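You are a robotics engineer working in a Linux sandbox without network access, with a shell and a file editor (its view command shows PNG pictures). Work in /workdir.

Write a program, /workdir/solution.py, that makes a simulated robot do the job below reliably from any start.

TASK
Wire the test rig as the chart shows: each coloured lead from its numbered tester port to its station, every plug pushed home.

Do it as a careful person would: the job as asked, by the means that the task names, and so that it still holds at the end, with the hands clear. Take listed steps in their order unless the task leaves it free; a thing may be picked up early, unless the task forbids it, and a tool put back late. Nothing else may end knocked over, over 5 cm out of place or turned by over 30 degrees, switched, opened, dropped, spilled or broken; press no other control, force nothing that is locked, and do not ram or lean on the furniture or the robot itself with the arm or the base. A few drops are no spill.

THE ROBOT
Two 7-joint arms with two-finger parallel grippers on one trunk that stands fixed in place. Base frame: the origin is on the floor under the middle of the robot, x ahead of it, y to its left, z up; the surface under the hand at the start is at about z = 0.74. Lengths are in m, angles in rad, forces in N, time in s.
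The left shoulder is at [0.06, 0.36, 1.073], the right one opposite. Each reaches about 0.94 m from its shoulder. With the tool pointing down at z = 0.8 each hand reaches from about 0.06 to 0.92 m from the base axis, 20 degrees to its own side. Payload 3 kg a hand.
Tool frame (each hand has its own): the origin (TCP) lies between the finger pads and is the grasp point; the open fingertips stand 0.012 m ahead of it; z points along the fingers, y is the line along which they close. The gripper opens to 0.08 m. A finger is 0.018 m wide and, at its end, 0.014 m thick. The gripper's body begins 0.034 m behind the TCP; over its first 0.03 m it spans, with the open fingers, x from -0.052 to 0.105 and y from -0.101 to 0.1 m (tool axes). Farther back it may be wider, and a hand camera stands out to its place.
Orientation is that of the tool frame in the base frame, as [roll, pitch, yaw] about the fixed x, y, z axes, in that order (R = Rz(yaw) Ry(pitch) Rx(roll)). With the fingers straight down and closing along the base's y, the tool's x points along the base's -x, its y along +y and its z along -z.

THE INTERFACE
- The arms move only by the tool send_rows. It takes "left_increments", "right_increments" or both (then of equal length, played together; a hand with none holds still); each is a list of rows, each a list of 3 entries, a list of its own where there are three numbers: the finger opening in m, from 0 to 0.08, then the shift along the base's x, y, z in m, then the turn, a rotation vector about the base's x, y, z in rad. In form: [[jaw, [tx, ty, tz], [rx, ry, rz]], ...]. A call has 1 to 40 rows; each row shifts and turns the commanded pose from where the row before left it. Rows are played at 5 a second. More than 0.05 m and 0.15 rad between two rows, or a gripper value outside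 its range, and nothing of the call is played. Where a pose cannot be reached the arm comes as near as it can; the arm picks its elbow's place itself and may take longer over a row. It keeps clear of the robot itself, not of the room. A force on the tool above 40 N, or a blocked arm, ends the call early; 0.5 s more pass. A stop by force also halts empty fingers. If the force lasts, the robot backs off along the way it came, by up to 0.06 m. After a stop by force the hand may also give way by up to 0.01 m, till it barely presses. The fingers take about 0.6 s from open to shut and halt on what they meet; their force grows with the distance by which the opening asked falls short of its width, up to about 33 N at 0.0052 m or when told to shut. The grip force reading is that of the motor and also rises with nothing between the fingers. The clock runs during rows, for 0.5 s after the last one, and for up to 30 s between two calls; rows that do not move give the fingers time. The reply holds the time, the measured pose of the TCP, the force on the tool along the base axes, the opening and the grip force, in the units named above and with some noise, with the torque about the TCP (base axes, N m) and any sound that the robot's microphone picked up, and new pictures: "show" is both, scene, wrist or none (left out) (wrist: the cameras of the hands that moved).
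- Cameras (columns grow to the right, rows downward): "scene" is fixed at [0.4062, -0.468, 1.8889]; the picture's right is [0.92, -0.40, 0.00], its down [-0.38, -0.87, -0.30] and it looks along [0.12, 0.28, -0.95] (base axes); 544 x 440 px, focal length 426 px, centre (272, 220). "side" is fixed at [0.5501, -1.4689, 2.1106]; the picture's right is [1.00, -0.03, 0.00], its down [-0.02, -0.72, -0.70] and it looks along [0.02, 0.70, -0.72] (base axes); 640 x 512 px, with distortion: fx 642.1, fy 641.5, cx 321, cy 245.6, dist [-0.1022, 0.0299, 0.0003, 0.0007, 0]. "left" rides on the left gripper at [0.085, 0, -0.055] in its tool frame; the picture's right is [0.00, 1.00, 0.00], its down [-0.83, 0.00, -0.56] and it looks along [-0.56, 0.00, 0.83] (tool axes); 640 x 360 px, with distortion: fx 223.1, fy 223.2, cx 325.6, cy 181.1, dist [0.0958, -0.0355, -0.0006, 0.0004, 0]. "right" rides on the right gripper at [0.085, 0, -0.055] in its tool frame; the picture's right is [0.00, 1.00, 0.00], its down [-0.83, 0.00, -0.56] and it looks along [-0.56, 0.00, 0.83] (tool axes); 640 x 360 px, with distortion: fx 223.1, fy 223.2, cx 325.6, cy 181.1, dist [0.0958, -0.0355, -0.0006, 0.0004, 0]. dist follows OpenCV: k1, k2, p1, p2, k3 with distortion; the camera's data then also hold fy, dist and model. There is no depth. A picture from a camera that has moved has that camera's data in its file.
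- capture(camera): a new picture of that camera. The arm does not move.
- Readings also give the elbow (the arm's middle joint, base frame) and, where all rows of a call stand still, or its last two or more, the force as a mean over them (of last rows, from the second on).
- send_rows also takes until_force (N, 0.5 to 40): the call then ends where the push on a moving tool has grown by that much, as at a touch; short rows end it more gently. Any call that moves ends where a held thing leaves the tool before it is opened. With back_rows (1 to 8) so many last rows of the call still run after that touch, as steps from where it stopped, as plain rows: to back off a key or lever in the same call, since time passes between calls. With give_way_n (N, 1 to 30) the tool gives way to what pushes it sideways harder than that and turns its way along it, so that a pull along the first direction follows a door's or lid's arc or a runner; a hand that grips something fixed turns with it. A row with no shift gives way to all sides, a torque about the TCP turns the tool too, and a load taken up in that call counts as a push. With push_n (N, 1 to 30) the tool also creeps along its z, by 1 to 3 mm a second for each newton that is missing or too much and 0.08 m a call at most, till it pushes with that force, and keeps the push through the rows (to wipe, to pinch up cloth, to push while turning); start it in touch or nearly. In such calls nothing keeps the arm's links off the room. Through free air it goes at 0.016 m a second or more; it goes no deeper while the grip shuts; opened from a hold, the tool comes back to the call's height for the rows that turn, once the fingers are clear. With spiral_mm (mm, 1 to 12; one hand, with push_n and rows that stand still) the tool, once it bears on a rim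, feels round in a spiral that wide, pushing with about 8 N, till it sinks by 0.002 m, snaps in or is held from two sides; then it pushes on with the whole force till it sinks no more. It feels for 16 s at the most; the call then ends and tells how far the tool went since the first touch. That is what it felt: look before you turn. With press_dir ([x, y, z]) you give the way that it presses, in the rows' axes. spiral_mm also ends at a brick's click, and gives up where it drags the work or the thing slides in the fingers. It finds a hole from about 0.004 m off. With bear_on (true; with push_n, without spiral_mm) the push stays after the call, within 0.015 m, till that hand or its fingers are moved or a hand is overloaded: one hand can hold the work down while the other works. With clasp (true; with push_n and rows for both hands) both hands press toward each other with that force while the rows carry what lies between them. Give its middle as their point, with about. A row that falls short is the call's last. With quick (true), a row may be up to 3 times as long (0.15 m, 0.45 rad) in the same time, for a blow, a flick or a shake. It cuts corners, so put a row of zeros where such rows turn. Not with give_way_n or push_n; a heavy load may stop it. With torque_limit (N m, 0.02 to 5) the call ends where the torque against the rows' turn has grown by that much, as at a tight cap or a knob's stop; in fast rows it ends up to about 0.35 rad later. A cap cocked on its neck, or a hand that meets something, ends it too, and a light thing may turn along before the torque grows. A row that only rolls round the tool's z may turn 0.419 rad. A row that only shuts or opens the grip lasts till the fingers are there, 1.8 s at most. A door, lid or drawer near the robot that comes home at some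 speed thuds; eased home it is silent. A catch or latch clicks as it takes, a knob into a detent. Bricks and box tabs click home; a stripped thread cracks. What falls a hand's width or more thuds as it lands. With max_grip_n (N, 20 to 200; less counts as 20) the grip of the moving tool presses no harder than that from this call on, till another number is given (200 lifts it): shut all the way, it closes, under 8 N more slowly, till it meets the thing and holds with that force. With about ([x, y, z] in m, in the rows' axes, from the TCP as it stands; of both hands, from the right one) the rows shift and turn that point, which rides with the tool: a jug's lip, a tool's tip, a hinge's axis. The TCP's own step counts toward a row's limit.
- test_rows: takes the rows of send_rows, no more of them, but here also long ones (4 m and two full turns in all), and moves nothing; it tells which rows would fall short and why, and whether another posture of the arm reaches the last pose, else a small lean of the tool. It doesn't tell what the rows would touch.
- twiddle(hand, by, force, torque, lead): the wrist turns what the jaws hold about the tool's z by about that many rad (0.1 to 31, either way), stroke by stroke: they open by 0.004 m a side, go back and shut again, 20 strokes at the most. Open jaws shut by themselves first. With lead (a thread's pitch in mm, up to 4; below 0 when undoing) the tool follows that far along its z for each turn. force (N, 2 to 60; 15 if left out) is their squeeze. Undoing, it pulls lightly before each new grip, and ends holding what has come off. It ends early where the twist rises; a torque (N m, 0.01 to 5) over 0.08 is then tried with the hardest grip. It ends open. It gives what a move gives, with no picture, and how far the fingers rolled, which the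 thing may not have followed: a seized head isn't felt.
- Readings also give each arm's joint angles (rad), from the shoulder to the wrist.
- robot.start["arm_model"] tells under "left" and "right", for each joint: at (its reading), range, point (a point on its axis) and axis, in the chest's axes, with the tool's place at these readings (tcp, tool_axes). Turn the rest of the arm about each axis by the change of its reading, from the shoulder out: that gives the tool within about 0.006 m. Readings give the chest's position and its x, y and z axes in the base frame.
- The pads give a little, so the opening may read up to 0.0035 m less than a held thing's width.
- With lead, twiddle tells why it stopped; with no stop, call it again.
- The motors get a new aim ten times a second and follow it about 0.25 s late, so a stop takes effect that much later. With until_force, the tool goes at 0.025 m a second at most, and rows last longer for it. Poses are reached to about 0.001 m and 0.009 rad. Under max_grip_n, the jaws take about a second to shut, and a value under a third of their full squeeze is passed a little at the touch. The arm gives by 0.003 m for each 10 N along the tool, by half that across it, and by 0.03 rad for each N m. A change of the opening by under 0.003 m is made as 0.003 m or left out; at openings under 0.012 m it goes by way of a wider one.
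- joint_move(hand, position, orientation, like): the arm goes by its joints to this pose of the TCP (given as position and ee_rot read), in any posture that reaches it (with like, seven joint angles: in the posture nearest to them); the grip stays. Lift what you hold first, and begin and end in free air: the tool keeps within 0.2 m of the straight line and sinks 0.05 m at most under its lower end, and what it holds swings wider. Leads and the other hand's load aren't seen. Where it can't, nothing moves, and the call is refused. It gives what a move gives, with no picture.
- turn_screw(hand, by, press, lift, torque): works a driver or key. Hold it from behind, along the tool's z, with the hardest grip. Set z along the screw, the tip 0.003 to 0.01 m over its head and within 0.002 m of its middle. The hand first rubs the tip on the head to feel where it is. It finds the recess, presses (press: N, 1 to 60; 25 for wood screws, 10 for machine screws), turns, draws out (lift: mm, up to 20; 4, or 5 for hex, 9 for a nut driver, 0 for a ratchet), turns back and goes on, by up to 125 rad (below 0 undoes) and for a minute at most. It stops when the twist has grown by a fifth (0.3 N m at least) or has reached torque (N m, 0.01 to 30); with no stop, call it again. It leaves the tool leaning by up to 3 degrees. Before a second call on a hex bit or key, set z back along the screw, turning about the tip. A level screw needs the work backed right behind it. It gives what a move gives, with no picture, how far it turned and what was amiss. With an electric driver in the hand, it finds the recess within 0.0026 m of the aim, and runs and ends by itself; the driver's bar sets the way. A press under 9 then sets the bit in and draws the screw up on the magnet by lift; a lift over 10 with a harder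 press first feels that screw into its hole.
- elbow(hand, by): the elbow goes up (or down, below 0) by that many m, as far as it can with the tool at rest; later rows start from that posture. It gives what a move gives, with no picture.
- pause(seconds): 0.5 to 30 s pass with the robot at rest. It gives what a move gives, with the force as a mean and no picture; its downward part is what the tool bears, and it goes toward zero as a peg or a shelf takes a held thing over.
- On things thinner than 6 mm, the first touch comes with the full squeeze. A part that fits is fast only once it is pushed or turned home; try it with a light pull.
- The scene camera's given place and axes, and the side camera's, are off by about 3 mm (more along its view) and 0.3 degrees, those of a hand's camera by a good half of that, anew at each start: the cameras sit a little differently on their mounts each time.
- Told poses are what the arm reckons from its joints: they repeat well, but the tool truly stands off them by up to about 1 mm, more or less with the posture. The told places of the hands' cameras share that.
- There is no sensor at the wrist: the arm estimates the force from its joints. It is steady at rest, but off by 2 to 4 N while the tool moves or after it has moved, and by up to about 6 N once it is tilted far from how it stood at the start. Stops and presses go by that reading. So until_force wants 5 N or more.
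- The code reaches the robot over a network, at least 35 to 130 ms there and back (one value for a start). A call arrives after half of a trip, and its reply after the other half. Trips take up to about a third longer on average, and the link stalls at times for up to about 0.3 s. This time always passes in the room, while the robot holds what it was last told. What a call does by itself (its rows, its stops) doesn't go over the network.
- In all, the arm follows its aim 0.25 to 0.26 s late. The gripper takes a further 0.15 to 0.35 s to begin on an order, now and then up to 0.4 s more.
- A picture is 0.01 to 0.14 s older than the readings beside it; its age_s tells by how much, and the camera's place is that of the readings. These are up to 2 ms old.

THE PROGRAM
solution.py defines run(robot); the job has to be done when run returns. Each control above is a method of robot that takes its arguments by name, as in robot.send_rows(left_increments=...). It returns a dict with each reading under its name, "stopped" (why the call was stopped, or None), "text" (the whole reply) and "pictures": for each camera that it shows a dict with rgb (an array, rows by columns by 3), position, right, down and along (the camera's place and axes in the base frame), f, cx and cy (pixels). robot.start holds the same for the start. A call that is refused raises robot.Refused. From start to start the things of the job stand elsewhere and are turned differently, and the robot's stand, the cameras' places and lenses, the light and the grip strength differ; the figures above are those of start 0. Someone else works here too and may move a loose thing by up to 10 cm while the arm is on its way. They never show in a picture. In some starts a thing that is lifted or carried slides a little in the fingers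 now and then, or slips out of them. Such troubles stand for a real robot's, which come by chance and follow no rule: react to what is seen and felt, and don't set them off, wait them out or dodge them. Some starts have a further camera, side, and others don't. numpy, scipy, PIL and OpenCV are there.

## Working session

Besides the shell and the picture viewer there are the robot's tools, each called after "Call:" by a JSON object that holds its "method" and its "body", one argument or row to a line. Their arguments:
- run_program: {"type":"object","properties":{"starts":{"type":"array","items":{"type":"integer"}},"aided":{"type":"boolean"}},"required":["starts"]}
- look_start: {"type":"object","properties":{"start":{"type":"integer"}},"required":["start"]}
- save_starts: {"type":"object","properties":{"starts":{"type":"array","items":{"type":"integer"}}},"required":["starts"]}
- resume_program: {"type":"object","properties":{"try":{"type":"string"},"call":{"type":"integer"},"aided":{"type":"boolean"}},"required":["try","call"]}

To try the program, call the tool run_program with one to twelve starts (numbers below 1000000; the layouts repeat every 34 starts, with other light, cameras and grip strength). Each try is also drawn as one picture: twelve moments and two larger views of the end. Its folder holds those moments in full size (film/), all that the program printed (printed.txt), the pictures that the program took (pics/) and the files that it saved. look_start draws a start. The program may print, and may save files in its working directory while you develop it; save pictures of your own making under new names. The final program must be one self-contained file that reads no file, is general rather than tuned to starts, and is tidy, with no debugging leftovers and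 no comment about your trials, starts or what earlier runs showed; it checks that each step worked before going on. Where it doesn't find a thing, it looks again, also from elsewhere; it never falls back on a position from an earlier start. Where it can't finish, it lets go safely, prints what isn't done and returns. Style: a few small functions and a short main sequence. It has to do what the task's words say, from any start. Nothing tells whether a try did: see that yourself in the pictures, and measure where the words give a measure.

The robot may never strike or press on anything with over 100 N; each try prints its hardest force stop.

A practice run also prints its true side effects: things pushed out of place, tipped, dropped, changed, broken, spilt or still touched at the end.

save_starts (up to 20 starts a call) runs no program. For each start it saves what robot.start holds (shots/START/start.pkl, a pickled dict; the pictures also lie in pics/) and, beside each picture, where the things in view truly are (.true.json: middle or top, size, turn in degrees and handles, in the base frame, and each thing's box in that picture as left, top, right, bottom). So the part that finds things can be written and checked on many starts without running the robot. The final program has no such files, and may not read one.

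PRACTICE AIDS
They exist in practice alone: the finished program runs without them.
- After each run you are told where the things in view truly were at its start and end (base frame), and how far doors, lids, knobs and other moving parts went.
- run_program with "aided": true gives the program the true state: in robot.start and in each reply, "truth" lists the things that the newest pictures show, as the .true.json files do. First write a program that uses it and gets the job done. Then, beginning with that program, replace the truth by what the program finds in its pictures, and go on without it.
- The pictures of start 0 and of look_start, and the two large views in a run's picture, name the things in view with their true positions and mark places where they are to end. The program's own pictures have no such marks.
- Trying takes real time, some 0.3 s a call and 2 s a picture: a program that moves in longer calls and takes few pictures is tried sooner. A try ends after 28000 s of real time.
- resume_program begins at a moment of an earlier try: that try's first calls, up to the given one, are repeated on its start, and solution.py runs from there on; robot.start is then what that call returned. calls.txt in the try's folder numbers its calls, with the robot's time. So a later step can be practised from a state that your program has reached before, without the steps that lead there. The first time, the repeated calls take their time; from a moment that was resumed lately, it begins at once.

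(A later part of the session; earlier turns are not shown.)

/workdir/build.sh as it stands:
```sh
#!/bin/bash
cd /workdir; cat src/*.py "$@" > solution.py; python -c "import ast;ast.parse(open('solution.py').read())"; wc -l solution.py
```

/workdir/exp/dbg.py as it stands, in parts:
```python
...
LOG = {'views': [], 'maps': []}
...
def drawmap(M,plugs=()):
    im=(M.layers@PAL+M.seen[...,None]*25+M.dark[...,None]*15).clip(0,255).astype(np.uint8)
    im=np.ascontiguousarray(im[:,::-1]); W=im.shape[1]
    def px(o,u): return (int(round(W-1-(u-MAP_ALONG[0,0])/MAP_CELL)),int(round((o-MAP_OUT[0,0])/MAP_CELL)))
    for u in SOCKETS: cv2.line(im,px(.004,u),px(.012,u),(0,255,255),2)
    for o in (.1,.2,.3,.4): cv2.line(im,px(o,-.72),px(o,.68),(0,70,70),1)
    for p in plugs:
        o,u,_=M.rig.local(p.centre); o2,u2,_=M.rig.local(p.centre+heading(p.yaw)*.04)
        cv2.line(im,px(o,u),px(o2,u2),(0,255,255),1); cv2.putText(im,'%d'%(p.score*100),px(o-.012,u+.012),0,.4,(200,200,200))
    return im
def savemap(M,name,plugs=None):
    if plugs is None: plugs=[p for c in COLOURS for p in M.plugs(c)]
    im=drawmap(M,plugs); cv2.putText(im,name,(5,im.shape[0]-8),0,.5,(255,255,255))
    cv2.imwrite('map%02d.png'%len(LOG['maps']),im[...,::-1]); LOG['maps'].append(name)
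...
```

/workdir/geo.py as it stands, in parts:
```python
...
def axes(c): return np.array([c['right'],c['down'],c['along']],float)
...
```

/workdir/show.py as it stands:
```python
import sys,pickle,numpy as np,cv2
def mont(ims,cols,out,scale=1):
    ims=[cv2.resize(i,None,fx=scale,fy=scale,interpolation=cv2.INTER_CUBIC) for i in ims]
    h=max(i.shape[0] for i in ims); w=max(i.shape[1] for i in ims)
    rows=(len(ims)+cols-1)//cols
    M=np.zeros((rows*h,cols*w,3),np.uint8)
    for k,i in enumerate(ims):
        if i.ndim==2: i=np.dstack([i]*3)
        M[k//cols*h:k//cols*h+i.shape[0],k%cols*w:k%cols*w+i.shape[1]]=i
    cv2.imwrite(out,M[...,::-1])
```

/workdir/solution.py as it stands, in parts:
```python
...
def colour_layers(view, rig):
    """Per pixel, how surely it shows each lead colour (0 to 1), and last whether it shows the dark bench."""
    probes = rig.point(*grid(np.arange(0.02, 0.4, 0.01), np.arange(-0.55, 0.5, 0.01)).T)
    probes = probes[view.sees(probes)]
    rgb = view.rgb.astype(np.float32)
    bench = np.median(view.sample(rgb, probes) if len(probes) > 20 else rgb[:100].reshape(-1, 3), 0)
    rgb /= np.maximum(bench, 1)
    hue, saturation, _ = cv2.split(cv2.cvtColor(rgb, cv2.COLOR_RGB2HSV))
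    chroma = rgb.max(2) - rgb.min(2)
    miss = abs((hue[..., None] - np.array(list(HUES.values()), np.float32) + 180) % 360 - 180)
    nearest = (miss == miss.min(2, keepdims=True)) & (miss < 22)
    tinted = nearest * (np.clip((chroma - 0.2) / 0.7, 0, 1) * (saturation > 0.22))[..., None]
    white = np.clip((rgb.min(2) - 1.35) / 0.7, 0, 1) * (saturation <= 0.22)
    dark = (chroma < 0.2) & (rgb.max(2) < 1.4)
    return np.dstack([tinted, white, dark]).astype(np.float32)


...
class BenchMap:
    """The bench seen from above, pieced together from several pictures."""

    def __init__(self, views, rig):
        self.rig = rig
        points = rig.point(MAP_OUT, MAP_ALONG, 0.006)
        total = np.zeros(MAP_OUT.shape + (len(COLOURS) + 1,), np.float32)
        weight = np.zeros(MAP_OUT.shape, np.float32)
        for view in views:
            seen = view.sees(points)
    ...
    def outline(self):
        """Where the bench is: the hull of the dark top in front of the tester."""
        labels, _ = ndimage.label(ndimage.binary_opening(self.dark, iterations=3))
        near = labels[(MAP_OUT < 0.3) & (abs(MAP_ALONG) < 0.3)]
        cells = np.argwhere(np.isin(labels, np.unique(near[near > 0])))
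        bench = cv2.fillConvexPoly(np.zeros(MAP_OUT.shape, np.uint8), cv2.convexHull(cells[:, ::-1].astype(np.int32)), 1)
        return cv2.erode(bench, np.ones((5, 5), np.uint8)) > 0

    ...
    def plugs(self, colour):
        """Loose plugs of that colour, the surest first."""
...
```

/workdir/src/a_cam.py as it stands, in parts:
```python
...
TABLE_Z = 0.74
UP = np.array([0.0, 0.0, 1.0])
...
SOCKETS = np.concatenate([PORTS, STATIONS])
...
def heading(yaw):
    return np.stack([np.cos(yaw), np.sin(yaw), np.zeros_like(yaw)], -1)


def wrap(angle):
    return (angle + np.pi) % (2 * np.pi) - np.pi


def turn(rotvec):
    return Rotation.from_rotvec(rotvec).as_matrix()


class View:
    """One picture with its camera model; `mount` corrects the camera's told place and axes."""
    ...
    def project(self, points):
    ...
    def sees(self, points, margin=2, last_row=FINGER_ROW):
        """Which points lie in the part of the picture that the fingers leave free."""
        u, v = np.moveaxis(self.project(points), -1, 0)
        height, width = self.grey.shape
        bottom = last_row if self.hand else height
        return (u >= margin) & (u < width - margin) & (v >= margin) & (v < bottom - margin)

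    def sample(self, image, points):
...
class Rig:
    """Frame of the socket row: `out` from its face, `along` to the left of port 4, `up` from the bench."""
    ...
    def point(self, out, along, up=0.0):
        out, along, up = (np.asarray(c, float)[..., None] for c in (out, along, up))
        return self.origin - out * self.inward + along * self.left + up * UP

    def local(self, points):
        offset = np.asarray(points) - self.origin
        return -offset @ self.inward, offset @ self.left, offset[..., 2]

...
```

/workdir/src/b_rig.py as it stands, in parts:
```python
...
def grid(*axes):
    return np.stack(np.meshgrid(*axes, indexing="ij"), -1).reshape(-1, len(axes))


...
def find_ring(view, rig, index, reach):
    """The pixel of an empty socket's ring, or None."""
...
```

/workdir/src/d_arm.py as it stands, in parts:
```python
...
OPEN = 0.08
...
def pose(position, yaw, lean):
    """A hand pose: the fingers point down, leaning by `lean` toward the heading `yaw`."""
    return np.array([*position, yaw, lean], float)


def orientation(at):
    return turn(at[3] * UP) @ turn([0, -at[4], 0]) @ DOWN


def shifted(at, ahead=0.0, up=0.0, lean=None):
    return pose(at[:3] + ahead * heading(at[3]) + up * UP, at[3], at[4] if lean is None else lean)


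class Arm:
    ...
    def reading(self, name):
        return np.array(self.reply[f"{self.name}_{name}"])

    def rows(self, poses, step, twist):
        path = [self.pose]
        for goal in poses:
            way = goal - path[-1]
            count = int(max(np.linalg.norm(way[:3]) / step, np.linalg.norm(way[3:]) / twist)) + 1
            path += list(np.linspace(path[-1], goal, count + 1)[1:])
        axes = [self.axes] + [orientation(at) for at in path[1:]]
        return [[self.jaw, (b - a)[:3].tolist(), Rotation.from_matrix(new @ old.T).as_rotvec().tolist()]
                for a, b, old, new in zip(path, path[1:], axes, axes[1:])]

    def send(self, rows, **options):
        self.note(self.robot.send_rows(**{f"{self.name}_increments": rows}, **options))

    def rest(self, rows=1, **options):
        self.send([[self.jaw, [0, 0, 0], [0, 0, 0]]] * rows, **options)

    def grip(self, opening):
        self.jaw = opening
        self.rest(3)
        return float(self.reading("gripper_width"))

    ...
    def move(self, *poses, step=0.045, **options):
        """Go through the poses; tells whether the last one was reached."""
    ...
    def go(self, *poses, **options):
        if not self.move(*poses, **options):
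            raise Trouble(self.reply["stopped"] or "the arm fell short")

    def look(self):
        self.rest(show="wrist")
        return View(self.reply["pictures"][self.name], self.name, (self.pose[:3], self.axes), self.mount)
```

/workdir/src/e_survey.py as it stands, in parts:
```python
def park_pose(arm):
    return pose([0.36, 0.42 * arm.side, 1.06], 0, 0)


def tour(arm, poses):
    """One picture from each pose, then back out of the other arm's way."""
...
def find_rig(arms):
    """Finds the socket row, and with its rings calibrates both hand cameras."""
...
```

```bash
cd /workdir; cat > maps.py <<'EOF'
import sys,glob,cv2
from show import mont
fs=[f for a in sys.argv[3:] for f in sorted(glob.glob(a))]
mont([cv2.imread(f)[...,::-1] for f in fs],int(sys.argv[1]),'v/a.png',float(sys.argv[2]))
EOF
python maps.py 2 0.95 'runs/009_start*/map*.png'; cut -c1-330 runs/009_start3/out.txt
```

```text
   move left t 1.8 [0.36 0.42 1.06 0.   0.  ] err [-0.4  0.4 -0.4  0.6  2. ] F [ 1.4  0.2 -0.1] w 0.08 q [-0.1 -0.8 -0.1  2.8 -0.1  1.1 -0.1]  
   move right t 4.7 [ 0.36 -0.42  1.06  0.    0.  ] err [0.7 1.  0.1 0.6 0. ] F [-1.7 -0.9  0.6] w 0.08 q [-0.  -0.8 -0.2  2.8 -0.1  1.1 -0.1]  
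   move left t 6.9 [0.5  0.13 0.96 0.   0.4 ] err [ 0.3 -0.6  0.   4.5 -6. ] F [ 2.1  2.1 -1.7] w 0.08 q [-0.1 -0.1  0.6  2.6 -0.5  0.3  0.9]  
   move left t 10.2 [0.36 0.42 1.06 0.   0.  ] err [ 0.8 -0.8 -0.5 -4.6  4. ] F [ 2.9 -1.  -0.7] w 0.08 q [-0.1 -0.8 -0.1  2.8 -0.1  1.1 -0.1]  
   move right t 12.7 [ 0.5  -0.27  0.96  0.    0.4 ] err [-1.2 -1.4 -0.8 -0.2 -2. ] F [ 0.6 -0.1 -1. ] w 0.08 q [ 0.  -0.2  0.2  2.8 -0.2  0.2  0.4]  
   move right t 16.0 [ 0.36 -0.42  1.06  0.    0.  ] err [0.1 0.5 0.2 1.6 2. ] F [ 1.5 -0.4 -0.3] w 0.08 q [-0.  -0.8 -0.2  2.8 -0.1  1.1 -0.1]  
   move left t 19.1 [ 0.56  0.27  0.89 -0.    0.4 ] err [ 0.8  1.   0.5  5.8 -2. ] F [1.3 2.3 0. ] w 0.08 q [ 0.1  0.2 -0.   2.6 -0.7  0.   0.8]  
   move left t 21.4 [ 0.56  0.07  0.89 -0.    0.4 ] err [-0.3 -0.5 -0.3  0.   0. ] F [1.9 0.4 0. ] w 0.08 q [ 0.5  0.3  0.   2.3 -0.8  0.3  1.2]  
   move left t 23.9 [ 0.41  0.21  0.86 -0.    0.2 ] err [-0.5  0.4  0.4  0.2 -3. ] F [ 2.3  2.  -0.1] w 0.08 q [ 0.3 -0.   0.   2.9 -0.5  0.1  0.8]  
   move left t 26.6 [0.36 0.42 1.06 0.   0.  ] err [-0.5 -1.   0.  -6.7  7. ] F [ 3.  -0.1 -1.2] w 0.08 q [ 0.2 -0.8 -0.3  2.8 -0.3  1.2  0. ]  
   move right t 28.6 [ 0.56 -0.25  0.89 -0.    0.4 ] err [-0.8  0.3  0.5 -3.3 -0. ] F [-0.8 -0.7 -0.2] w 0.08 q [ 0.1  0.2 -0.   2.5 -0.8  0.1  0.9]  
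   move right t 31.6 [ 0.56 -0.05  0.89 -0.    0.4 ] err [-0.5 -1.5 -0.6 -1.8  2. ] F [ 0.6 -1.3 -0.1] w 0.08 q [ 0.4  0.3  0.1  2.3 -0.8  0.3  1.3]  
   move right t 34.7 [ 0.41 -0.19  0.86 -0.    0.2 ] err [ 0.1 -0.1  0.9  7.1 -1. ] F [ 1.8 -1.5  0.8] w 0.08 q [ 0.3 -0.   0.1  2.9 -0.5  0.1  0.8]  
   move right t 37.4 [ 0.36 -0.42  1.06  0.    0.  ] err [-0.4  0.1 -0.9  4.6  3. ] F [-0.5 -1.8  0.1] w 0.08 q [ 0.1 -0.8 -0.3  2.8 -0.2  1.2  0. ]  
rig [0.72360903 0.0104882  0.73866305] 0.001861158592789837 [-0.00062043 -0.00064135  0.00203886  0.00058626 -0.0001114  -0.00110705] [ 0.00060703  0.00054241 -0.00235727 -0.00060049  0.00018241  0.00475972]
   move left t 40.1 [ 0.473  0.11   1.099  0.002 -0.15 ] err [ 0.1  0.4 -0.2  5.4 -5. ] F [ 2.3  1.3 -1.2] w 0.08 q [ 0.5 -0.1  0.1  2.1  0.1  1.3  0.5]  
   move left t 43.4 [ 0.473  0.37   1.099  0.002 -0.15 ] err [ 0.5 -1.1  0.7 -5.4 -3. ] F [ 0.4  0.6 -1.3] w 0.08 q [ 0.3 -0.3 -0.3  2.3 -0.1  1.3  0.1]  
   move left t 46.8 [0.36 0.42 1.06 0.   0.  ] err [ 0.3  0.2  0.6 -1.6 -0. ] F [ 2.4  0.9 -0.3] w 0.08 q [ 0.1 -0.8 -0.3  2.8 -0.2  1.2  0. ]  
   move right t 49.5 [ 0.474 -0.13   1.099  0.002 -0.15 ] err [ 0.2 -2.1  1.8 -5.2 -4. ] F [-0.5 -2.1  1.4] w 0.08 q [ 0.5 -0.2  0.   2.2  0.1  1.3  0.5]  
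   move right t 52.7 [ 0.474 -0.39   1.099  0.002 -0.15 ] err [ 0.  -0.  -0.6 -1.  -0. ] F [0.4 0.2 1.1] w 0.08 q [ 0.3 -0.3 -0.3  2.3 -0.1  1.3  0. ]  
   move right t 54.9 [ 0.36 -0.42  1.06  0.    0.  ] err [0.5 0.2 0.2 0.6 3. ] F [-1.5 -2.  -0.2] w 0.08 q [ 0.1 -0.8 -0.3  2.8 -0.2  1.2  0. ]  
rake blue 0.03 0.24150000000000005
   move left t 62.6 [0.693 0.252 0.776 0.002 0.524] err [-0.7  0.2 -0.3  2.5  1.4] F [2.7 1.9 0. ] w 0.0 q [ 0.4  0.7 -0.3  2.1 -0.4 -0.2  0.6]  
   move left t 64.0 [0.693 0.252 0.756 0.002 0.524] err [1.2 0.5 0.7 3.9 7.4] F [3.6 0.1 0.4] w 0.0 q [ 0.4  0.8 -0.3  2.1 -0.4 -0.2  0.6]  
   move left t 65.5 [0.633 0.252 0.755 0.002 0.15 ] err [-0.8 -0.  -0.5 -0.  -2. ] F [ 2.7  2.  -1.3] w 0.0 q [ 0.1  0.6  0.1  2.1 -0.4  0.2  0.5]  
   move left t 67.7 [0.443 0.251 0.755 0.002 0.15 ] err [ 0.1  0.8  1.  -0.8 -5. ] F [3.6 0.5 0.9] w 0.0 q [ 0.4  0.4 -0.2  2.7 -0.4 -0.1  0.6]  
   move left t 69.6 [0.453 0.251 0.855 0.002 0.15 ] err [ 1.3  0.  -0.3 -0.2  0. ] F [ 2.6  2.  -0.4] w 0.0 q [ 0.2  0.   0.1  2.8 -0.2  0.2  0.5]  
   move left t 74.1 [0.36 0.42 1.06 0.   0.  ] err [ 0.2 -0.2 -0.6 -4.6  2. ] F [2.  1.2 0. ] w 0.08 q [-0.  -0.8 -0.2  2.8 -0.1  1.1 -0.1]  
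rake green 0.026 -0.3015
   move right t 79.2 [ 0.698 -0.291  0.776  0.002  0.524] err [-0.4  0.5  0.5 -2.  -6.6] F [ 0.8 -2.  -3.1] w 0.0 q [ 0.3  0.7 -0.2  2.1 -0.1 -0.2  0.3]  
   move right t 81.0 [ 0.698 -0.291  0.756  0.002  0.524] err [ 0.   0.1  2.4 -1.   3.4] F [ 0.3 -0.4  2.1] w 0.0 q [ 0.2  0.8 -0.2  2.1 -0.1 -0.3  0.3] stopped in row 5 (right hand): the force on the tool changed by as much as was asked; the commanded pose now lies on the row's line, as far along as the tool got 
   move right t 82.5 [ 0.638 -0.291  0.755  0.002  0.15 ] err [ 1.  -0.3  2.4  1.8  9. ] F [ 8.  -1.3  2.8] w 0.0 q [ 0.1  0.6  0.   2.2 -0.1  0.2  0.2]  
   move right t 84.7 [ 0.444 -0.292  0.755  0.002  0.15 ] err [3.3 0.5 2.1 2.6 7. ] F [10.6 -0.9  7.1] w 0.0 q [ 0.3  0.4 -0.1  2.8 -0.1 -0.2  0.3]  
   move right t 85.8 [ 0.454 -0.292  0.855  0.002  0.15 ] err [ -4.8  -0.8  -5.4   1.5 -12. ] F [-1.2 -0.8 -0.3] w 0.0 q [ 0.3  0.  -0.1  2.8 -0.1  0.2  0.3]  
   move right t 89.3 [ 0.36 -0.42  1.06  0.    0.  ] err [ 0.3  0.   0.2 -1.6  5. ] F [0.3 0.5 1. ] w 0.0797 q [ 0.1 -0.8 -0.3  2.8 -0.2  1.2  0. ]  
   move left t 91.5 [ 0.473  0.11   1.099  0.002 -0.15 ] err [-0.  -0.1  0.2 -0.1 -5. ] F [2.3 0.5 1. ] w 0.08 q [ 0.2 -0.1  0.3  2.1  0.1  1.3  0.5]  
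   move left t 94.0 [ 0.473  0.37   1.099  0.002 -0.15 ] err [ 1.   0.9 -0.3 -2.6  3. ] F [ 0.4  1.  -0.6] w 0.08 q [ 0.  -0.3 -0.   2.3 -0.   1.3 -0. ]  
   move left t 95.9 [0.36 0.42 1.06 0.   0.  ] err [ 0.  -0.6 -0.7 -3.6 -2. ] F [ 1.5 -0.2  0.7] w 0.08 q [-0.1 -0.8 -0.1  2.8 -0.1  1.1 -0.1]  
   move right t 98.6 [ 0.474 -0.13   1.099  0.002 -0.15 ] err [-0.3 -1.6  1.1  2.3 -2. ] F [ 0.  -0.2  2. ] w 0.0797 q [ 0.4 -0.2  0.1  2.2  0.1  1.3  0.4]  
   move right t 101.8 [ 0.474 -0.39   1.099  0.002 -0.15 ] err [-0.2 -0.4  0.6 -2.  -2. ] F [-0.7 -0.9  1.9] w 0.0797 q [ 0.2 -0.3 -0.2  2.3 -0.1  1.3  0. ]  
   move right t 103.8 [ 0.36 -0.42  1.06  0.    0.  ] err [ 0.6  0.2 -1.  -0.4 -0. ] F [ 1.7 -1.3  1.4] w 0.0797 q [ 0.1 -0.8 -0.3  2.8 -0.2  1.2 -0. ]  
{'stopped': None, 'text': 'every row is in reach', 'every row is in reach': '', 'truth': [{'name': 'red lead', 'centre': [0.436, -0.212, 0.743], 'corners': [[0.447, -0.041, 0.747], [0.447, -0.041, 0.747], [0.426, -0.383, 0.747], [0.426, -0.383, 0.747]], 'top_z': 0.747}, {'name': 'red plug', 'centre': [0.448, -0.02, 0.747], 'size
{'stopped': None, 'text': 'left hand would fall short: row 1 (row 1: the arm is stretched; short by 0.422 m and 0.454 rad; no clear posture reaches the last pose from here)', 'left hand would fall short': 'row 1 (row 1: the arm is stretched; short by 0.422 m and 0.454 rad; no clear posture reaches the last pose from here)', 'tru
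{'stopped': None, 'text': 'every row is in reach', 'every row is in reach': '', 'truth': [{'name': 'red lead', 'centre': [0.436, -0.212, 0.743], 'corners': [[0.447, -0.041, 0.747], [0.447, -0.041, 0.747], [0.426, -0.383, 0.747], [0.426, -0.383, 0.747]], 'top_z': 0.747}, {'name': 'red plug', 'centre': [0.448, -0.02, 0.747], 'size
real 43.37037897109985
```

View /workdir/v/a.png

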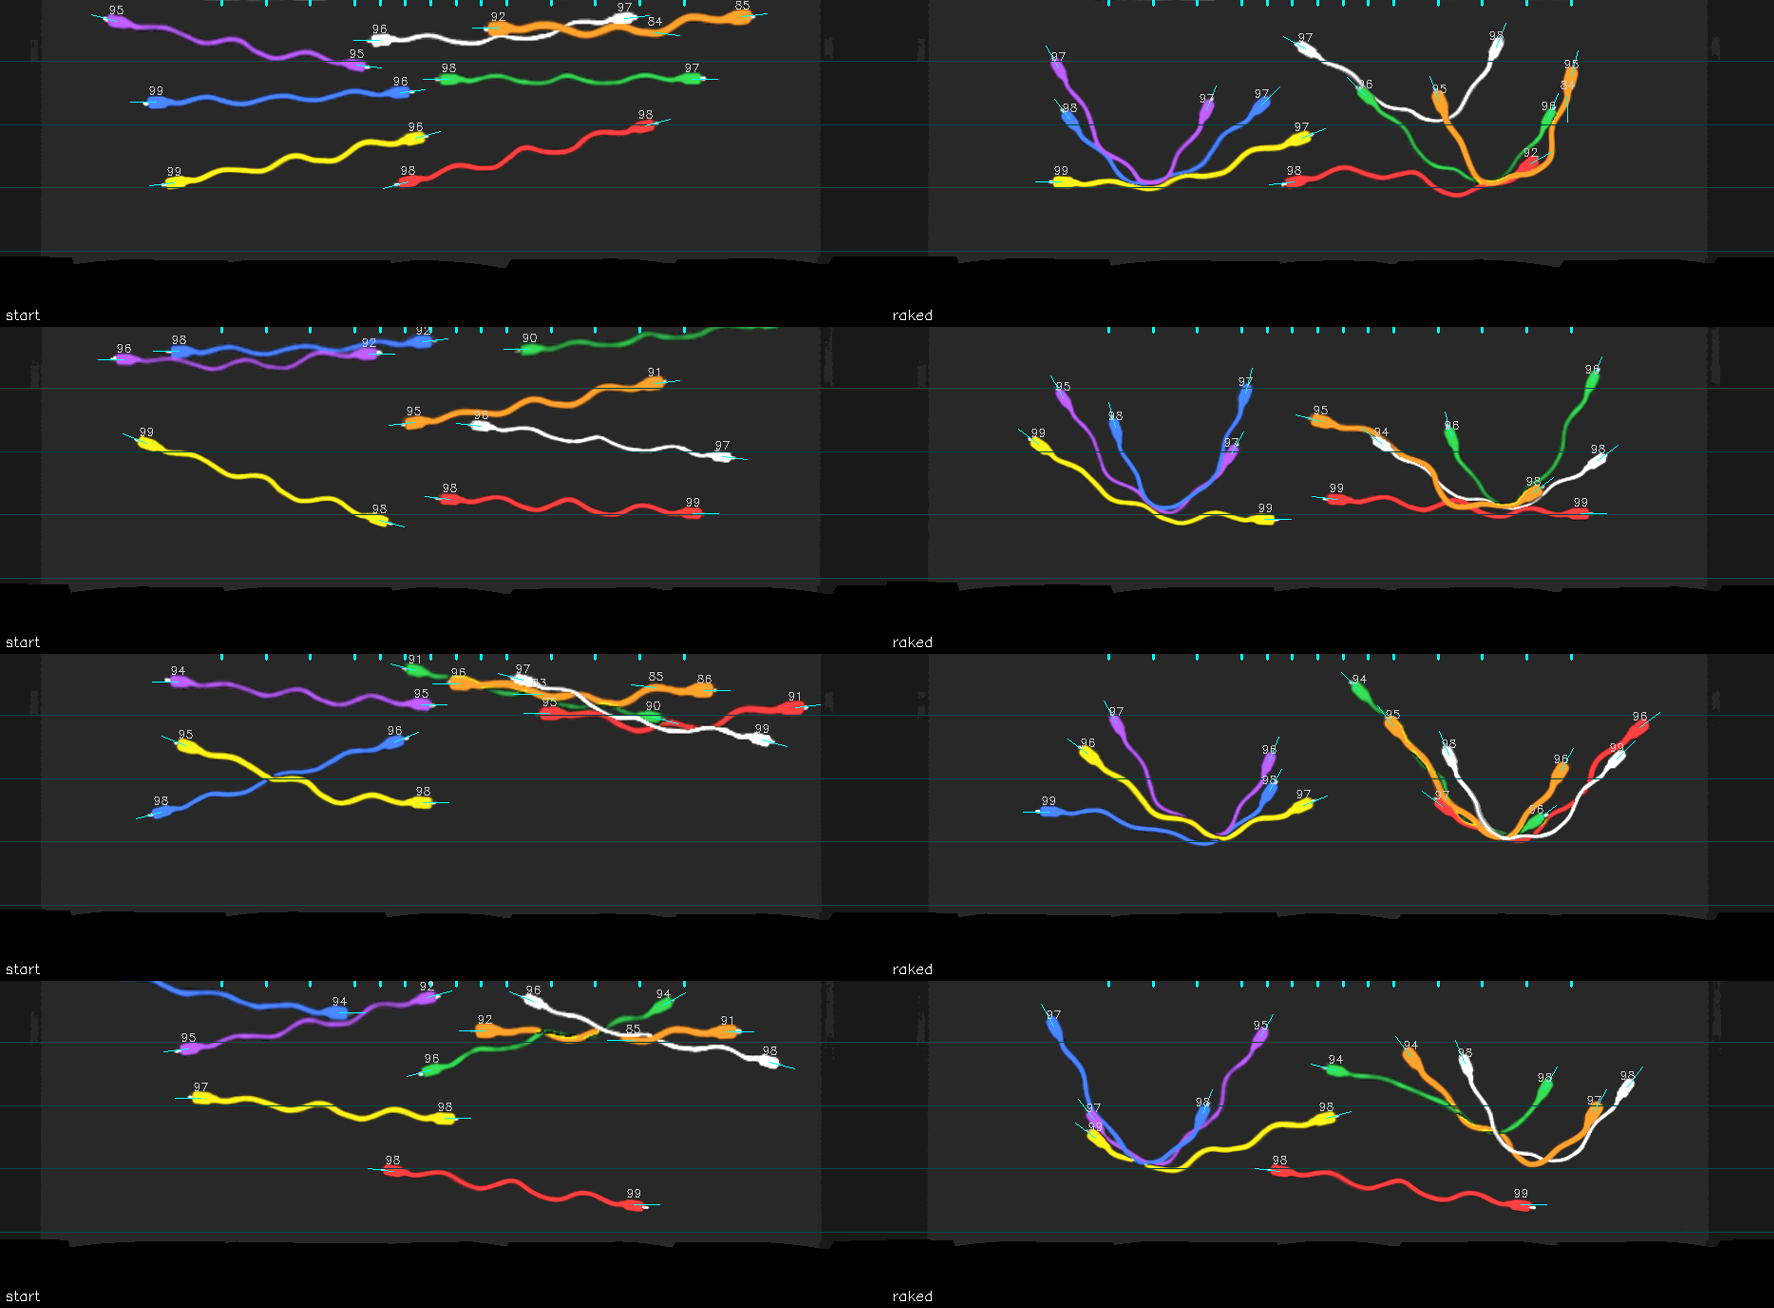

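```bash
cd /workdir; cat > src/c_leads.py <<'EOF'


HUES = {"red": 1, "orange": 21, "yellow": 47, "green": 128, "blue": 220, "purple": 264}
COLOURS = list(HUES) + ["white"]
BODY_R, BODY_HALF, PLUG_HALF = 0.007, 0.013, 0.023
MAP_CELL = 0.0015
MAP_OUT, MAP_ALONG = np.mgrid[0.004:0.5:MAP_CELL, -0.66:0.66:MAP_CELL]


def colour_layers(view, rig):
    """Per pixel, how surely it shows each lead colour (0 to 1), and last whether it shows the dark bench."""
    probes = rig.point(*grid(np.arange(0.02, 0.4, 0.01), np.arange(-0.58, 0.58, 0.01)).T)
    probes = probes[view.sees(probes)]
    rgb = view.rgb.astype(np.float32)
    bench = np.median(view.sample(rgb, probes) if len(probes) > 20 else rgb[:100].reshape(-1, 3), 0)
    rgb /= np.maximum(bench, 1)
    hue, saturation, _ = cv2.split(cv2.cvtColor(rgb, cv2.COLOR_RGB2HSV))
    chroma = rgb.max(2) - rgb.min(2)
    miss = abs((hue[..., None] - np.array(list(HUES.values()), np.float32) + 180) % 360 - 180)
    nearest = (miss == miss.min(2, keepdims=True)) & (miss < 22)
    strength = np.dstack([nearest * (chroma * (saturation > 0.22))[..., None], (rgb.min(2) - 1) * (saturation <= 0.22)])
    level = strength / np.maximum(ndimage.maximum_filter(strength, (5, 5, 1)), [0.8] * len(HUES) + [1.4])
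    dark = (chroma < 0.2) & (rgb.max(2) < 1.4)
    return np.dstack([np.clip((level - 0.3) / 0.4, 0, 1), dark]).astype(np.float32)


def plug_templates(colour):
    yaws = np.arange(48) * np.pi / 24
    out, along = np.mgrid[-24:25, -24:25] * MAP_CELL
    for yaw in yaws:
        a, b = -out * np.cos(yaw) + along * np.sin(yaw), abs(out * np.sin(yaw) + along * np.cos(yaw))
        body = (abs(a) < 0.012) & (b < 0.006)
        tail = (a < -0.013) & (a > -0.029) & (b < 0.003)
        flank = (a > -0.022) & (a < 0.014) & (b > 0.0105) & (b < 0.014)
        nose = (a > 0.017) & (a < 0.033) & (b < 0.007)
        if colour == "white":
            nose &= (a > 0.026) | (b > 0.005)
        parts = ((body, 0.8), (tail, 0.2), (flank, -0.5), (nose, -0.3))
        yield yaw, sum(weight * part / part.sum() for part, weight in parts).astype(np.float32)


class Plug:
    def __init__(self, colour, centre, yaw, score):
        self.colour, self.centre, self.yaw, self.score = colour, centre, wrap(yaw), score


class BenchMap:
    """The bench seen from above, pieced together from several pictures."""

    def __init__(self, views, rig):
        self.rig = rig
        self.points = rig.point(MAP_OUT, MAP_ALONG, 0.006)
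        total = np.zeros(MAP_OUT.shape + (len(COLOURS) + 1,), np.float32)
        weight = np.zeros(MAP_OUT.shape, np.float32)
        for view in views:
            seen = view.sees(self.points)
            sight = view.position - self.points[seen]
            share = (sight[:, 2] ** 2 / np.linalg.norm(sight, axis=1) ** 3) ** 8
            layers = colour_layers(view, rig)
            values = [view.sample(layers[..., k:k + 4].copy(), self.points[seen]) for k in (0, 4)]
            total[seen] += share[:, None] * np.hstack(values)
            weight[seen] += share
        layers = total / np.maximum(weight, 1e-20)[..., None]
        self.top = self.outline(layers[..., -1] > 0.5)
        self.layers = layers[..., :-1] * self.top[..., None]
        self.plugs = {colour: self.find_plugs(colour) for colour in COLOURS}

    @staticmethod
    def outline(dark):
        """Where the bench is: the hull of the dark top in front of the tester."""
        labels, _ = ndimage.label(ndimage.binary_opening(dark, iterations=3))
        near = labels[(MAP_OUT < 0.3) & (abs(MAP_ALONG) < 0.3)]
        cells = np.argwhere(np.isin(labels, np.unique(near[near > 0])))
        hull = cv2.convexHull(cells[:, ::-1].astype(np.int32))
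        return cv2.erode(cv2.fillConvexPoly(np.zeros(dark.shape, np.uint8), hull, 1), np.ones((5, 5), np.uint8)) > 0

    def layer(self, colour):
        return np.ascontiguousarray(self.layers[..., COLOURS.index(colour)])

    def lookup(self, image, points):
        out, along, _ = self.rig.local(points)
        cells = [(out - MAP_OUT[0, 0]) / MAP_CELL, (along - MAP_ALONG[0, 0]) / MAP_CELL]
        return ndimage.map_coordinates(image, cells, order=1, mode="nearest")

    def room(self, colour):
        """For each cell, how far it is to a lead of another colour or to the bench's edge."""
        others = cv2.blur(self.layers.sum(2) - self.layer(colour), (3, 3)) > 0.45
        return ndimage.distance_transform_edt(~others & (self.top | (MAP_OUT < 0.02))) * MAP_CELL

    def find_plugs(self, colour):
        """The loose plugs of that colour, the surer one first."""
        own = self.layer(colour)
        thick = cv2.blur(own, (7, 7))
        peaks = np.argwhere((thick > 0.65) & (thick >= cv2.dilate(thick, np.ones((9, 9))) - 0.02))
        padded = np.pad(own, 36)
        templates = list(plug_templates(colour))
        found, tried = [], []
        for peak in peaks[np.argsort(-thick[tuple(peaks.T)])]:
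            if len(tried) >= 6 or any(np.hypot(*(peak - other)) < 8 for other in tried):
                continue
            tried.append(peak)
            patch = padded[peak[0]:peak[0] + 73, peak[1]:peak[1] + 73]
            scores = np.array([cv2.matchTemplate(patch, template, cv2.TM_CCORR) for _, template in templates])
            k, row, col = np.unravel_index(np.argmax(scores), scores.shape)
            out, along = (peak + [row - 12, col - 12]) * MAP_CELL + [MAP_OUT[0, 0], MAP_ALONG[0, 0]]
            found.append(Plug(colour, self.rig.point(out, along, BODY_R), self.rig.yaw + templates[k][0], scores.max()))
        kept = []
        for plug in sorted(found, key=lambda p: -p.score):
            if plug.score > 0.75 and all(np.linalg.norm(plug.centre - other.centre) > 0.02 for other in kept):
                kept.append(plug)
        return kept[:2]

    def cord(self, colour):
        """Points along the middle of a lead, and the lead's direction at each."""
        smooth = cv2.GaussianBlur(self.layer(colour), (0, 0), 2)
        by_out, by_along = np.gradient(smooth)
        tensor = [cv2.GaussianBlur(t, (0, 0), 4) for t in (2 * by_out * by_along, by_along ** 2 - by_out ** 2)]
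        ridge = (smooth > 0.35) & (smooth > 0.93 * cv2.dilate(smooth, np.ones((3, 3))))
        return self.points[ridge], self.rig.yaw + 0.5 * np.arctan2(tensor[0][ridge], tensor[1][ridge])
EOF
cat > tl.py <<'EOF'
import pickle,time,glob
exec(''.join(open(f).read() for f in sorted(glob.glob('src/[a-y]_*.py'))))
from show import mont
_d=open('exp/dbg.py').read(); exec(_d[_d.index('PAL='):_d.index('def savemap')])
np.set_printoptions(suppress=True,linewidth=200,precision=4)
def load(run):
    L=pickle.load(open(f'runs/{run}/log.pkl','rb'))
    return L,[View(l[1],l[0],l[2],l[3]) for l in L['views']],Rig(*L['rig'])
EOF
python - <<'EOF'
import re
s=open('exp/dbg.py').read()
s=s.replace("M.seen[...,None]*25+M.dark[...,None]*15","M.top[...,None]*35").replace("for p in M.plugs(c)","for p in M.plugs[c]")
open('exp/dbg.py','w').write(s)
EOF
cat > t4.py <<'EOF'
exec(open('tl.py').read())
ims=[]
for s in (1,3,6,7):
    L,V,rig=load(f'009_start{s}')
    for k in (8,12):
        t=time.time(); M=BenchMap(V[k:k+4],rig); t=time.time()-t
        im=drawmap(M,[p for c in COLOURS for p in M.plugs[c]]); print(t,[round(p.score,2) for c in COLOURS for p in M.plugs[c]])
        P,Y=M.cord('orange')
        for p,y in list(zip(P,Y))[::40]:
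            q=[rig.local(p+heading(y+np.pi/2)*e) for e in (-.015,.015)]
            cv2.line(im,*[(int(im.shape[1]-1-(u-MAP_ALONG[0,0])/MAP_CELL),int((o-MAP_OUT[0,0])/MAP_CELL)) for o,u,_ in q],(255,0,255),1)
        ims.append(im[:260])
mont(ims,2,'v/a.png',1)
EOF
python t4.py
```

```text
1.9445991516113281 [np.float32(0.97), np.float32(0.96), np.float32(0.97), np.float32(0.97), np.float32(0.97), np.float32(0.97), np.float32(0.97), np.float32(0.97), np.float32(0.98), np.float32(0.97), np.float32(0.98), np.float32(0.98), np.float32(0.97), np.float32(0.96)]
2.0954689979553223 [np.float32(0.96), np.float32(0.88), np.float32(0.97), np.float32(0.96), np.float32(0.97), np.float32(0.97), np.float32(0.96), np.float32(0.95), np.float32(0.98), np.float32(0.97), np.float32(0.97), np.float32(0.96), np.float32(0.96), np.float32(0.95)]
1.5269215106964111 [np.float32(0.98), np.float32(0.96), np.float32(0.97), np.float32(0.96), np.float32(0.97), np.float32(0.96), np.float32(0.96), np.float32(0.76), np.float32(0.97), np.float32(0.96), np.float32(0.98), np.float32(0.96), np.float32(0.96), np.float32(0.94)]
1.8278343677520752 [np.float32(0.97), np.float32(0.97), np.float32(0.97), np.float32(0.96), np.float32(0.97), np.float32(0.97), np.float32(0.97), np.float32(0.97), np.float32(0.96), np.float32(0.96), np.float32(0.98), np.float32(0.94), np.float32(0.96), np.float32(0.95)]
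1.7804431915283203 [np.float32(0.98), np.float32(0.98), np.float32(0.97), np.float32(0.97), np.float32(0.97), np.float32(0.97), np.float32(0.95), np.float32(0.92), np.float32(0.97), np.float32(0.96), np.float32(0.97), np.float32(0.96), np.float32(0.97), np.float32(0.96)]
2.040114402770996 [np.float32(0.98), np.float32(0.94), np.float32(0.98), np.float32(0.97), np.float32(0.97), np.float32(0.96), np.float32(0.97), np.float32(0.96), np.float32(0.97), np.float32(0.96), np.float32(0.96), np.float32(0.96), np.float32(0.97), np.float32(0.95)]
1.9401352405548096 [np.float32(0.97), np.float32(0.97), np.float32(0.98), np.float32(0.96), np.float32(0.98), np.float32(0.97), np.float32(0.98), np.float32(0.97), np.float32(0.97), np.float32(0.76), np.float32(0.97), np.float32(0.96), np.float32(0.97), np.float32(0.95)]
1.8406639099121094 [np.float32(0.97), np.float32(0.97), np.float32(0.98), np.float32(0.98), np.float32(0.98), np.float32(0.97), np.float32(0.99), np.float32(0.96), np.float32(0.98), np.float32(0.96), np.float32(0.97), np.float32(0.96), np.float32(0.97), np.float32(0.96)]
```

View /workdir/v/a.png

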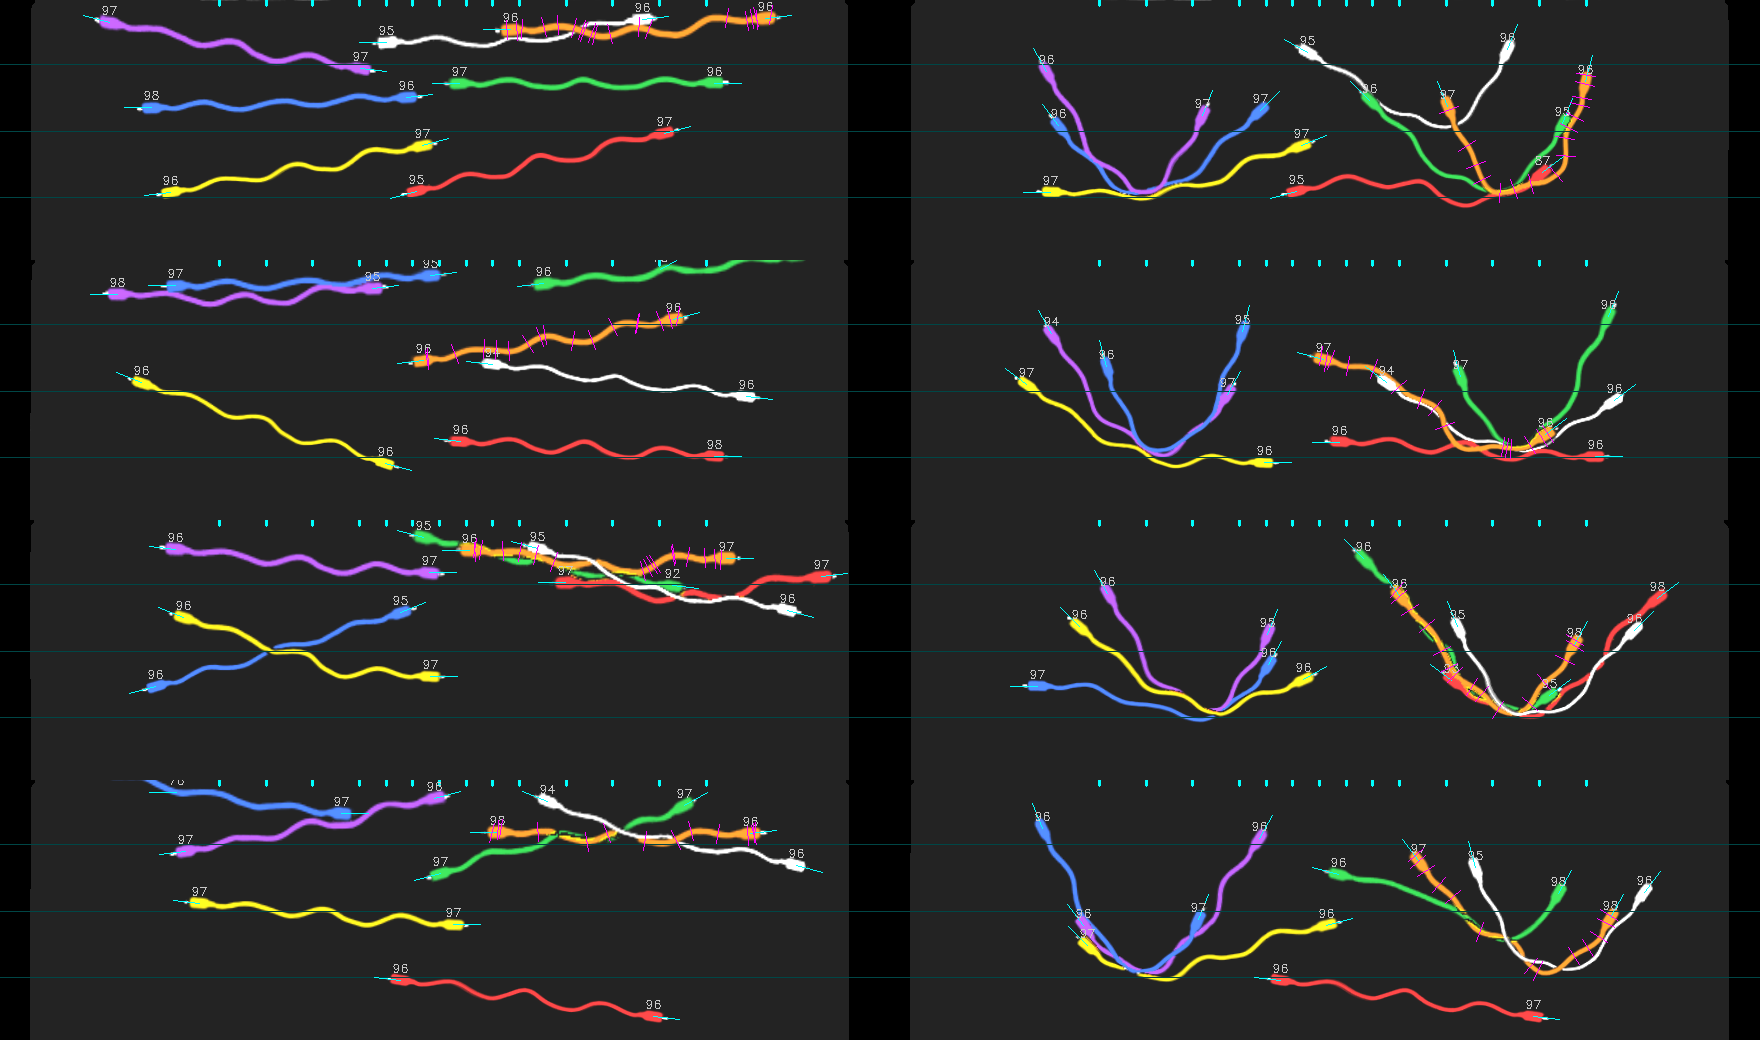

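```bash
cd /workdir; sed -i 's/plug.score > 0.75/plug.score > 0.82/' src/c_leads.py
cat >> src/e_survey.py <<'EOF'


def survey(arms, rig):
    """Pictures of the whole bench from above."""
    return [view for arm in arms
            for view in tour(arm, [pose(rig.point(0.29, along * arm.side, 0.39), rig.yaw, -0.15) for along in (0.12, 0.38)])]
EOF
cat > src/f_fit.py <<'EOF'


PROFILE = ((-0.030, -0.023, 0.0025), (-0.023, -0.013, 0.004), (-0.013, 0.013, 0.007))
PIN = ((0.013, 0.023, 0.0025),)
WINDOW = 110


def silhouette(view, corner, parts, centre, yaw, pitch):
    """How a plug would look in a window of the picture."""
    axis, side, top = (turn(yaw * UP) @ turn([0, -pitch, 0])).T
    angles = np.linspace(0, 2 * np.pi, 24)[:, None]
    circle = np.cos(angles) * side + np.sin(angles) * top
    image = np.zeros((4 * WINDOW, 4 * WINDOW), np.uint8)
    for *ends, radius in parts:
        pixels = view.project(np.vstack([centre + end * axis + radius * circle for end in ends]))
        corners = np.round(((pixels - corner) * 4 + 1.5) * 16).astype(np.int32)
        cv2.fillConvexPoly(image, cv2.convexHull(corners), 255, shift=4)
    return cv2.resize(image.astype(np.float32) / 255, (WINDOW, WINDOW), interpolation=cv2.INTER_AREA)


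def refit(views, rig, plug, spread):
    """The plug's pose as close pictures show it; `spread` is how far x, y, z, yaw and pitch may be off."""
    parts = PROFILE + PIN * (plug.colour == "white")
    corners = [np.round(view.project(plug.centre)) - WINDOW // 2 for view in views]
    seen = [cv2.warpAffine(colour_layers(view, rig)[..., COLOURS.index(plug.colour)].copy(),
                           np.c_[np.eye(2), -corner], (WINDOW, WINDOW)) for view, corner in zip(views, corners)]
    start = np.array([*plug.centre, plug.yaw, plug.pitch])
    scale = np.array([0.001, 0.001, 0.001, 0.05, 0.05])

    def drawn(p):
        at = start + p * scale
        return [silhouette(view, corner, parts, at[:3], *at[3:]) for view, corner in zip(views, corners)]

    def residual(p, blur):
        misses = [cv2.GaussianBlur(a - b, (0, 0), blur).ravel() for a, b in zip(drawn(p), seen)]
        return np.concatenate(misses + [p * scale / spread])

    p = np.zeros(5)
    for blur in (6, 6, 4, 4, 2, 2, 1, 1, 1):
        slopes = np.array([residual(p + e, blur) - residual(p - e, blur) for e in 0.4 * np.eye(5)]).T / 0.8
        p -= np.linalg.lstsq(slopes, residual(p, blur))[0]
    at = start + p * scale
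    score = min((a * b).sum() / max(a.sum(), 1) for a, b in zip(drawn(p), seen))
    return Plug(plug.colour, at[:3], at[3], score, at[4])
EOF
python - <<'EOF'
s=open('/workdir/src/c_leads.py').read()
s=s.replace('''    def __init__(self, colour, centre, yaw, score):
        self.colour, self.centre, self.yaw, self.score = colour, centre, wrap(yaw), score''','''    def __init__(self, colour, centre, yaw, score, pitch=0.0):
        self.colour, self.centre, self.yaw, self.score, self.pitch = colour, centre, wrap(yaw), score, pitch''')
open('/workdir/src/c_leads.py','w').write(s)
s=open('/workdir/src/d_arm.py').read()
s=s.replace('''    def rows(self''','''    def facing(self, yaw):
        """That heading, counted the way round that suits this arm's wrist."""
        return wrap(yaw + 0.8 * self.side) - 0.8 * self.side

    def rows(self''')
s=s.replace('''    def look(self)''','''    def settle(self, at, within=0.0005):
        for _ in range(4):
            self.go(at, step=0.015)
            if abs(self.pose - at)[:3].max() < within:
                break

    def look(self)''')
open('/workdir/src/d_arm.py','w').write(s)
EOF
cat > exp/e2.py <<'EOF'


LEAN = np.radians(30)
GRIP_BACK, GRIP_ABOVE, AJAR, HANG = 0.011, 0.010, 0.026, 0.42
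CHART={'red':(0,8),'white':(1,7),'blue':(2,9),'green':(3,11),'orange':(4,10),'yellow':(5,12),'purple':(6,13)}
def tipz(lean): return TABLE_Z+.012*np.cos(lean)+.009*np.sin(lean)+.0004
def grasp_pose(arm, plug):
    return pose(plug.centre - GRIP_BACK * heading(plug.yaw) + GRIP_ABOVE * UP, arm.facing(plug.yaw), LEAN)
def truthplug(arm,plug):
    T=[np.array(t['centre']) for t in arm.reply.get('truth',[]) if t['name']==plug.colour+' plug']
    return np.round((plug.centre-min(T,key=lambda c:np.linalg.norm(c-plug.centre)))*1e3,1) if T else None
def take(arm, rig, plug):
    g=grasp_pose(arm,plug); arm.jaw=AJAR
    arm.go(shifted(g,0,.2,0.1),shifted(g,.02,.09,.1)); views=[arm.look()]
    print('coarse',truthplug(arm,plug)); LOG.setdefault('fits',[]).append((len(LOG['views'])-1,plug.colour,plug.centre,plug.yaw))
    plug=refit(views,rig,plug,[.02,.02,.0002,.5,.02]); print('fit1',plug.score,truthplug(arm,plug))
    arm.go(shifted(grasp_pose(arm,plug),0,.045)); views.append(arm.look())
    plug=refit(views,rig,plug,[.02,.02,.002,.5,.05]); print('fit2',plug.score,truthplug(arm,plug),plug.centre[2],plug.pitch)
    g=grasp_pose(arm,plug)
    arm.go(shifted(g,0,.012),step=.02); arm.settle(g)
    w=arm.grip(0.); hold=arm.axes.T@(plug.centre-arm.pose[:3]); print('width',w,'hold',hold*1e3); hold[1]=0
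    arm.look()
    return hold
def insert(arm,rig,index,hold):
    def home(socket): return pose(socket-BODY_HALF*rig.inward-orientation(pose(socket,rig.yaw,LEAN))@hold,rig.yaw,LEAN)
    socket=rig.socket(index)
    arm.go(shifted(home(socket),-.035,.035),step=.025); view=arm.look()
    pixel=find_ring(view,rig,index,.005)
    if pixel is not None:
        shift=optimize.least_squares(lambda p:view.project(socket+p[0]*rig.left+p[1]*UP)-pixel,[0,0],x_scale=.001).x
        socket=socket+shift[0]*rig.left+shift[1]*UP; print('ring shift',shift*1e3)
    else: print('ring not seen')
    h=home(socket)
    arm.go(shifted(h,-.025),step=.02); arm.settle(shifted(h,-.013)); arm.look()
    for k in range(14):
        arm.send([[0.,(rig.inward*(.003 if k==0 else .002)).tolist(),[0,0,0]]]+[[0.,[0,0,0],[0,0,0]]]*2)
        f=-arm.reading('mean force')@rig.inward
        print(' push',np.round((arm.pose-h)[:3]*1e3,1),round(f,1),arm.reply.get('heard'),arm.reply['stopped'])
        if f>17: break
    arm.send([[0.,(-rig.inward*f/2700).tolist(),[0,0,0]]])
    arm.grip(.024); arm.go(shifted(h,-.02,.02),shifted(h,-.035,.045),step=.015); arm.look()
    arm.go(shifted(h,-.1,.2,0.1)); arm.jaw=OPEN; arm.move(park_pose(arm))
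def run(robot):
    arms=[Arm(robot,'left'),Arm(robot,'right')]
    rig=find_rig(arms); LOG['rig']=(*rig.origin,rig.yaw)
    def look(name):
        M=BenchMap(survey(arms,rig),rig); savemap(M,name); return M
    M=look('start')
    for arm,c in zip(arms,('blue','green')):
        s=arm.side
        plug=max(M.plugs[c],key=lambda p:rig.local(p.centre)[0]+.2*(abs(rig.local(p.centre)[1])>.47))
        P,Y=M.cord(c); k=np.argmin(np.linalg.norm(P-(plug.centre-.04*heading(plug.yaw)),axis=1))
        yaw=Y[k]+np.pi*(np.cos(Y[k]-plug.yaw)<0)
        g=pose(np.r_[P[k][:2],tipz(0)+.0005],arm.facing(yaw),0); arm.jaw=.02
        arm.go(shifted(g,0,.2),shifted(g,0,.015)); arm.move(shifted(g,0,-.002),step=.005,until_force=6)
        print('pinch',arm.grip(0.))
        arm.go(shifted(g,0,.04),shifted(g,-.12,.40),step=.03)
        y=rig.yaw-s*np.pi/2
        arm.go(pose(rig.point(.37,s*.38,.41),y,0),step=.03); arm.rest(5)
        arm.go(pose(rig.point(.37,s*.04,.02),y,0),step=.025); print('width',arm.reading('gripper_width')); arm.grip(.02)
        arm.go(shifted(arm.pose,0,.1)); arm.jaw=OPEN; arm.move(park_pose(arm))
    M=look('laid')
    for arm,c in zip(arms,('blue','green')):
        s=arm.side; port,station=CHART[c]
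        plug=min(M.plugs[c],key=lambda p:s*rig.local(p.centre)[1])
        hold=take(arm,rig,plug); g=arm.pose
        arm.go(shifted(g,0,.04),shifted(g,-.12,.40),step=.03)
        arm.go(pose(rig.point(.27,SOCKETS[station]-s*.24,.42),rig.yaw+s*.5,LEAN),step=.03); arm.rest(5)
        insert(arm,rig,station,hold)
        M=look('A '+c)
        plug=M.plugs[c][0]
        hold=take(arm,rig,plug); g=arm.pose
        arm.go(shifted(g,0,.07),step=.025)
        insert(arm,rig,port,hold)
        M=look('B '+c)
EOF
./build.sh exp/e2.py exp/dbg.py
```

```text
604 solution.py
```

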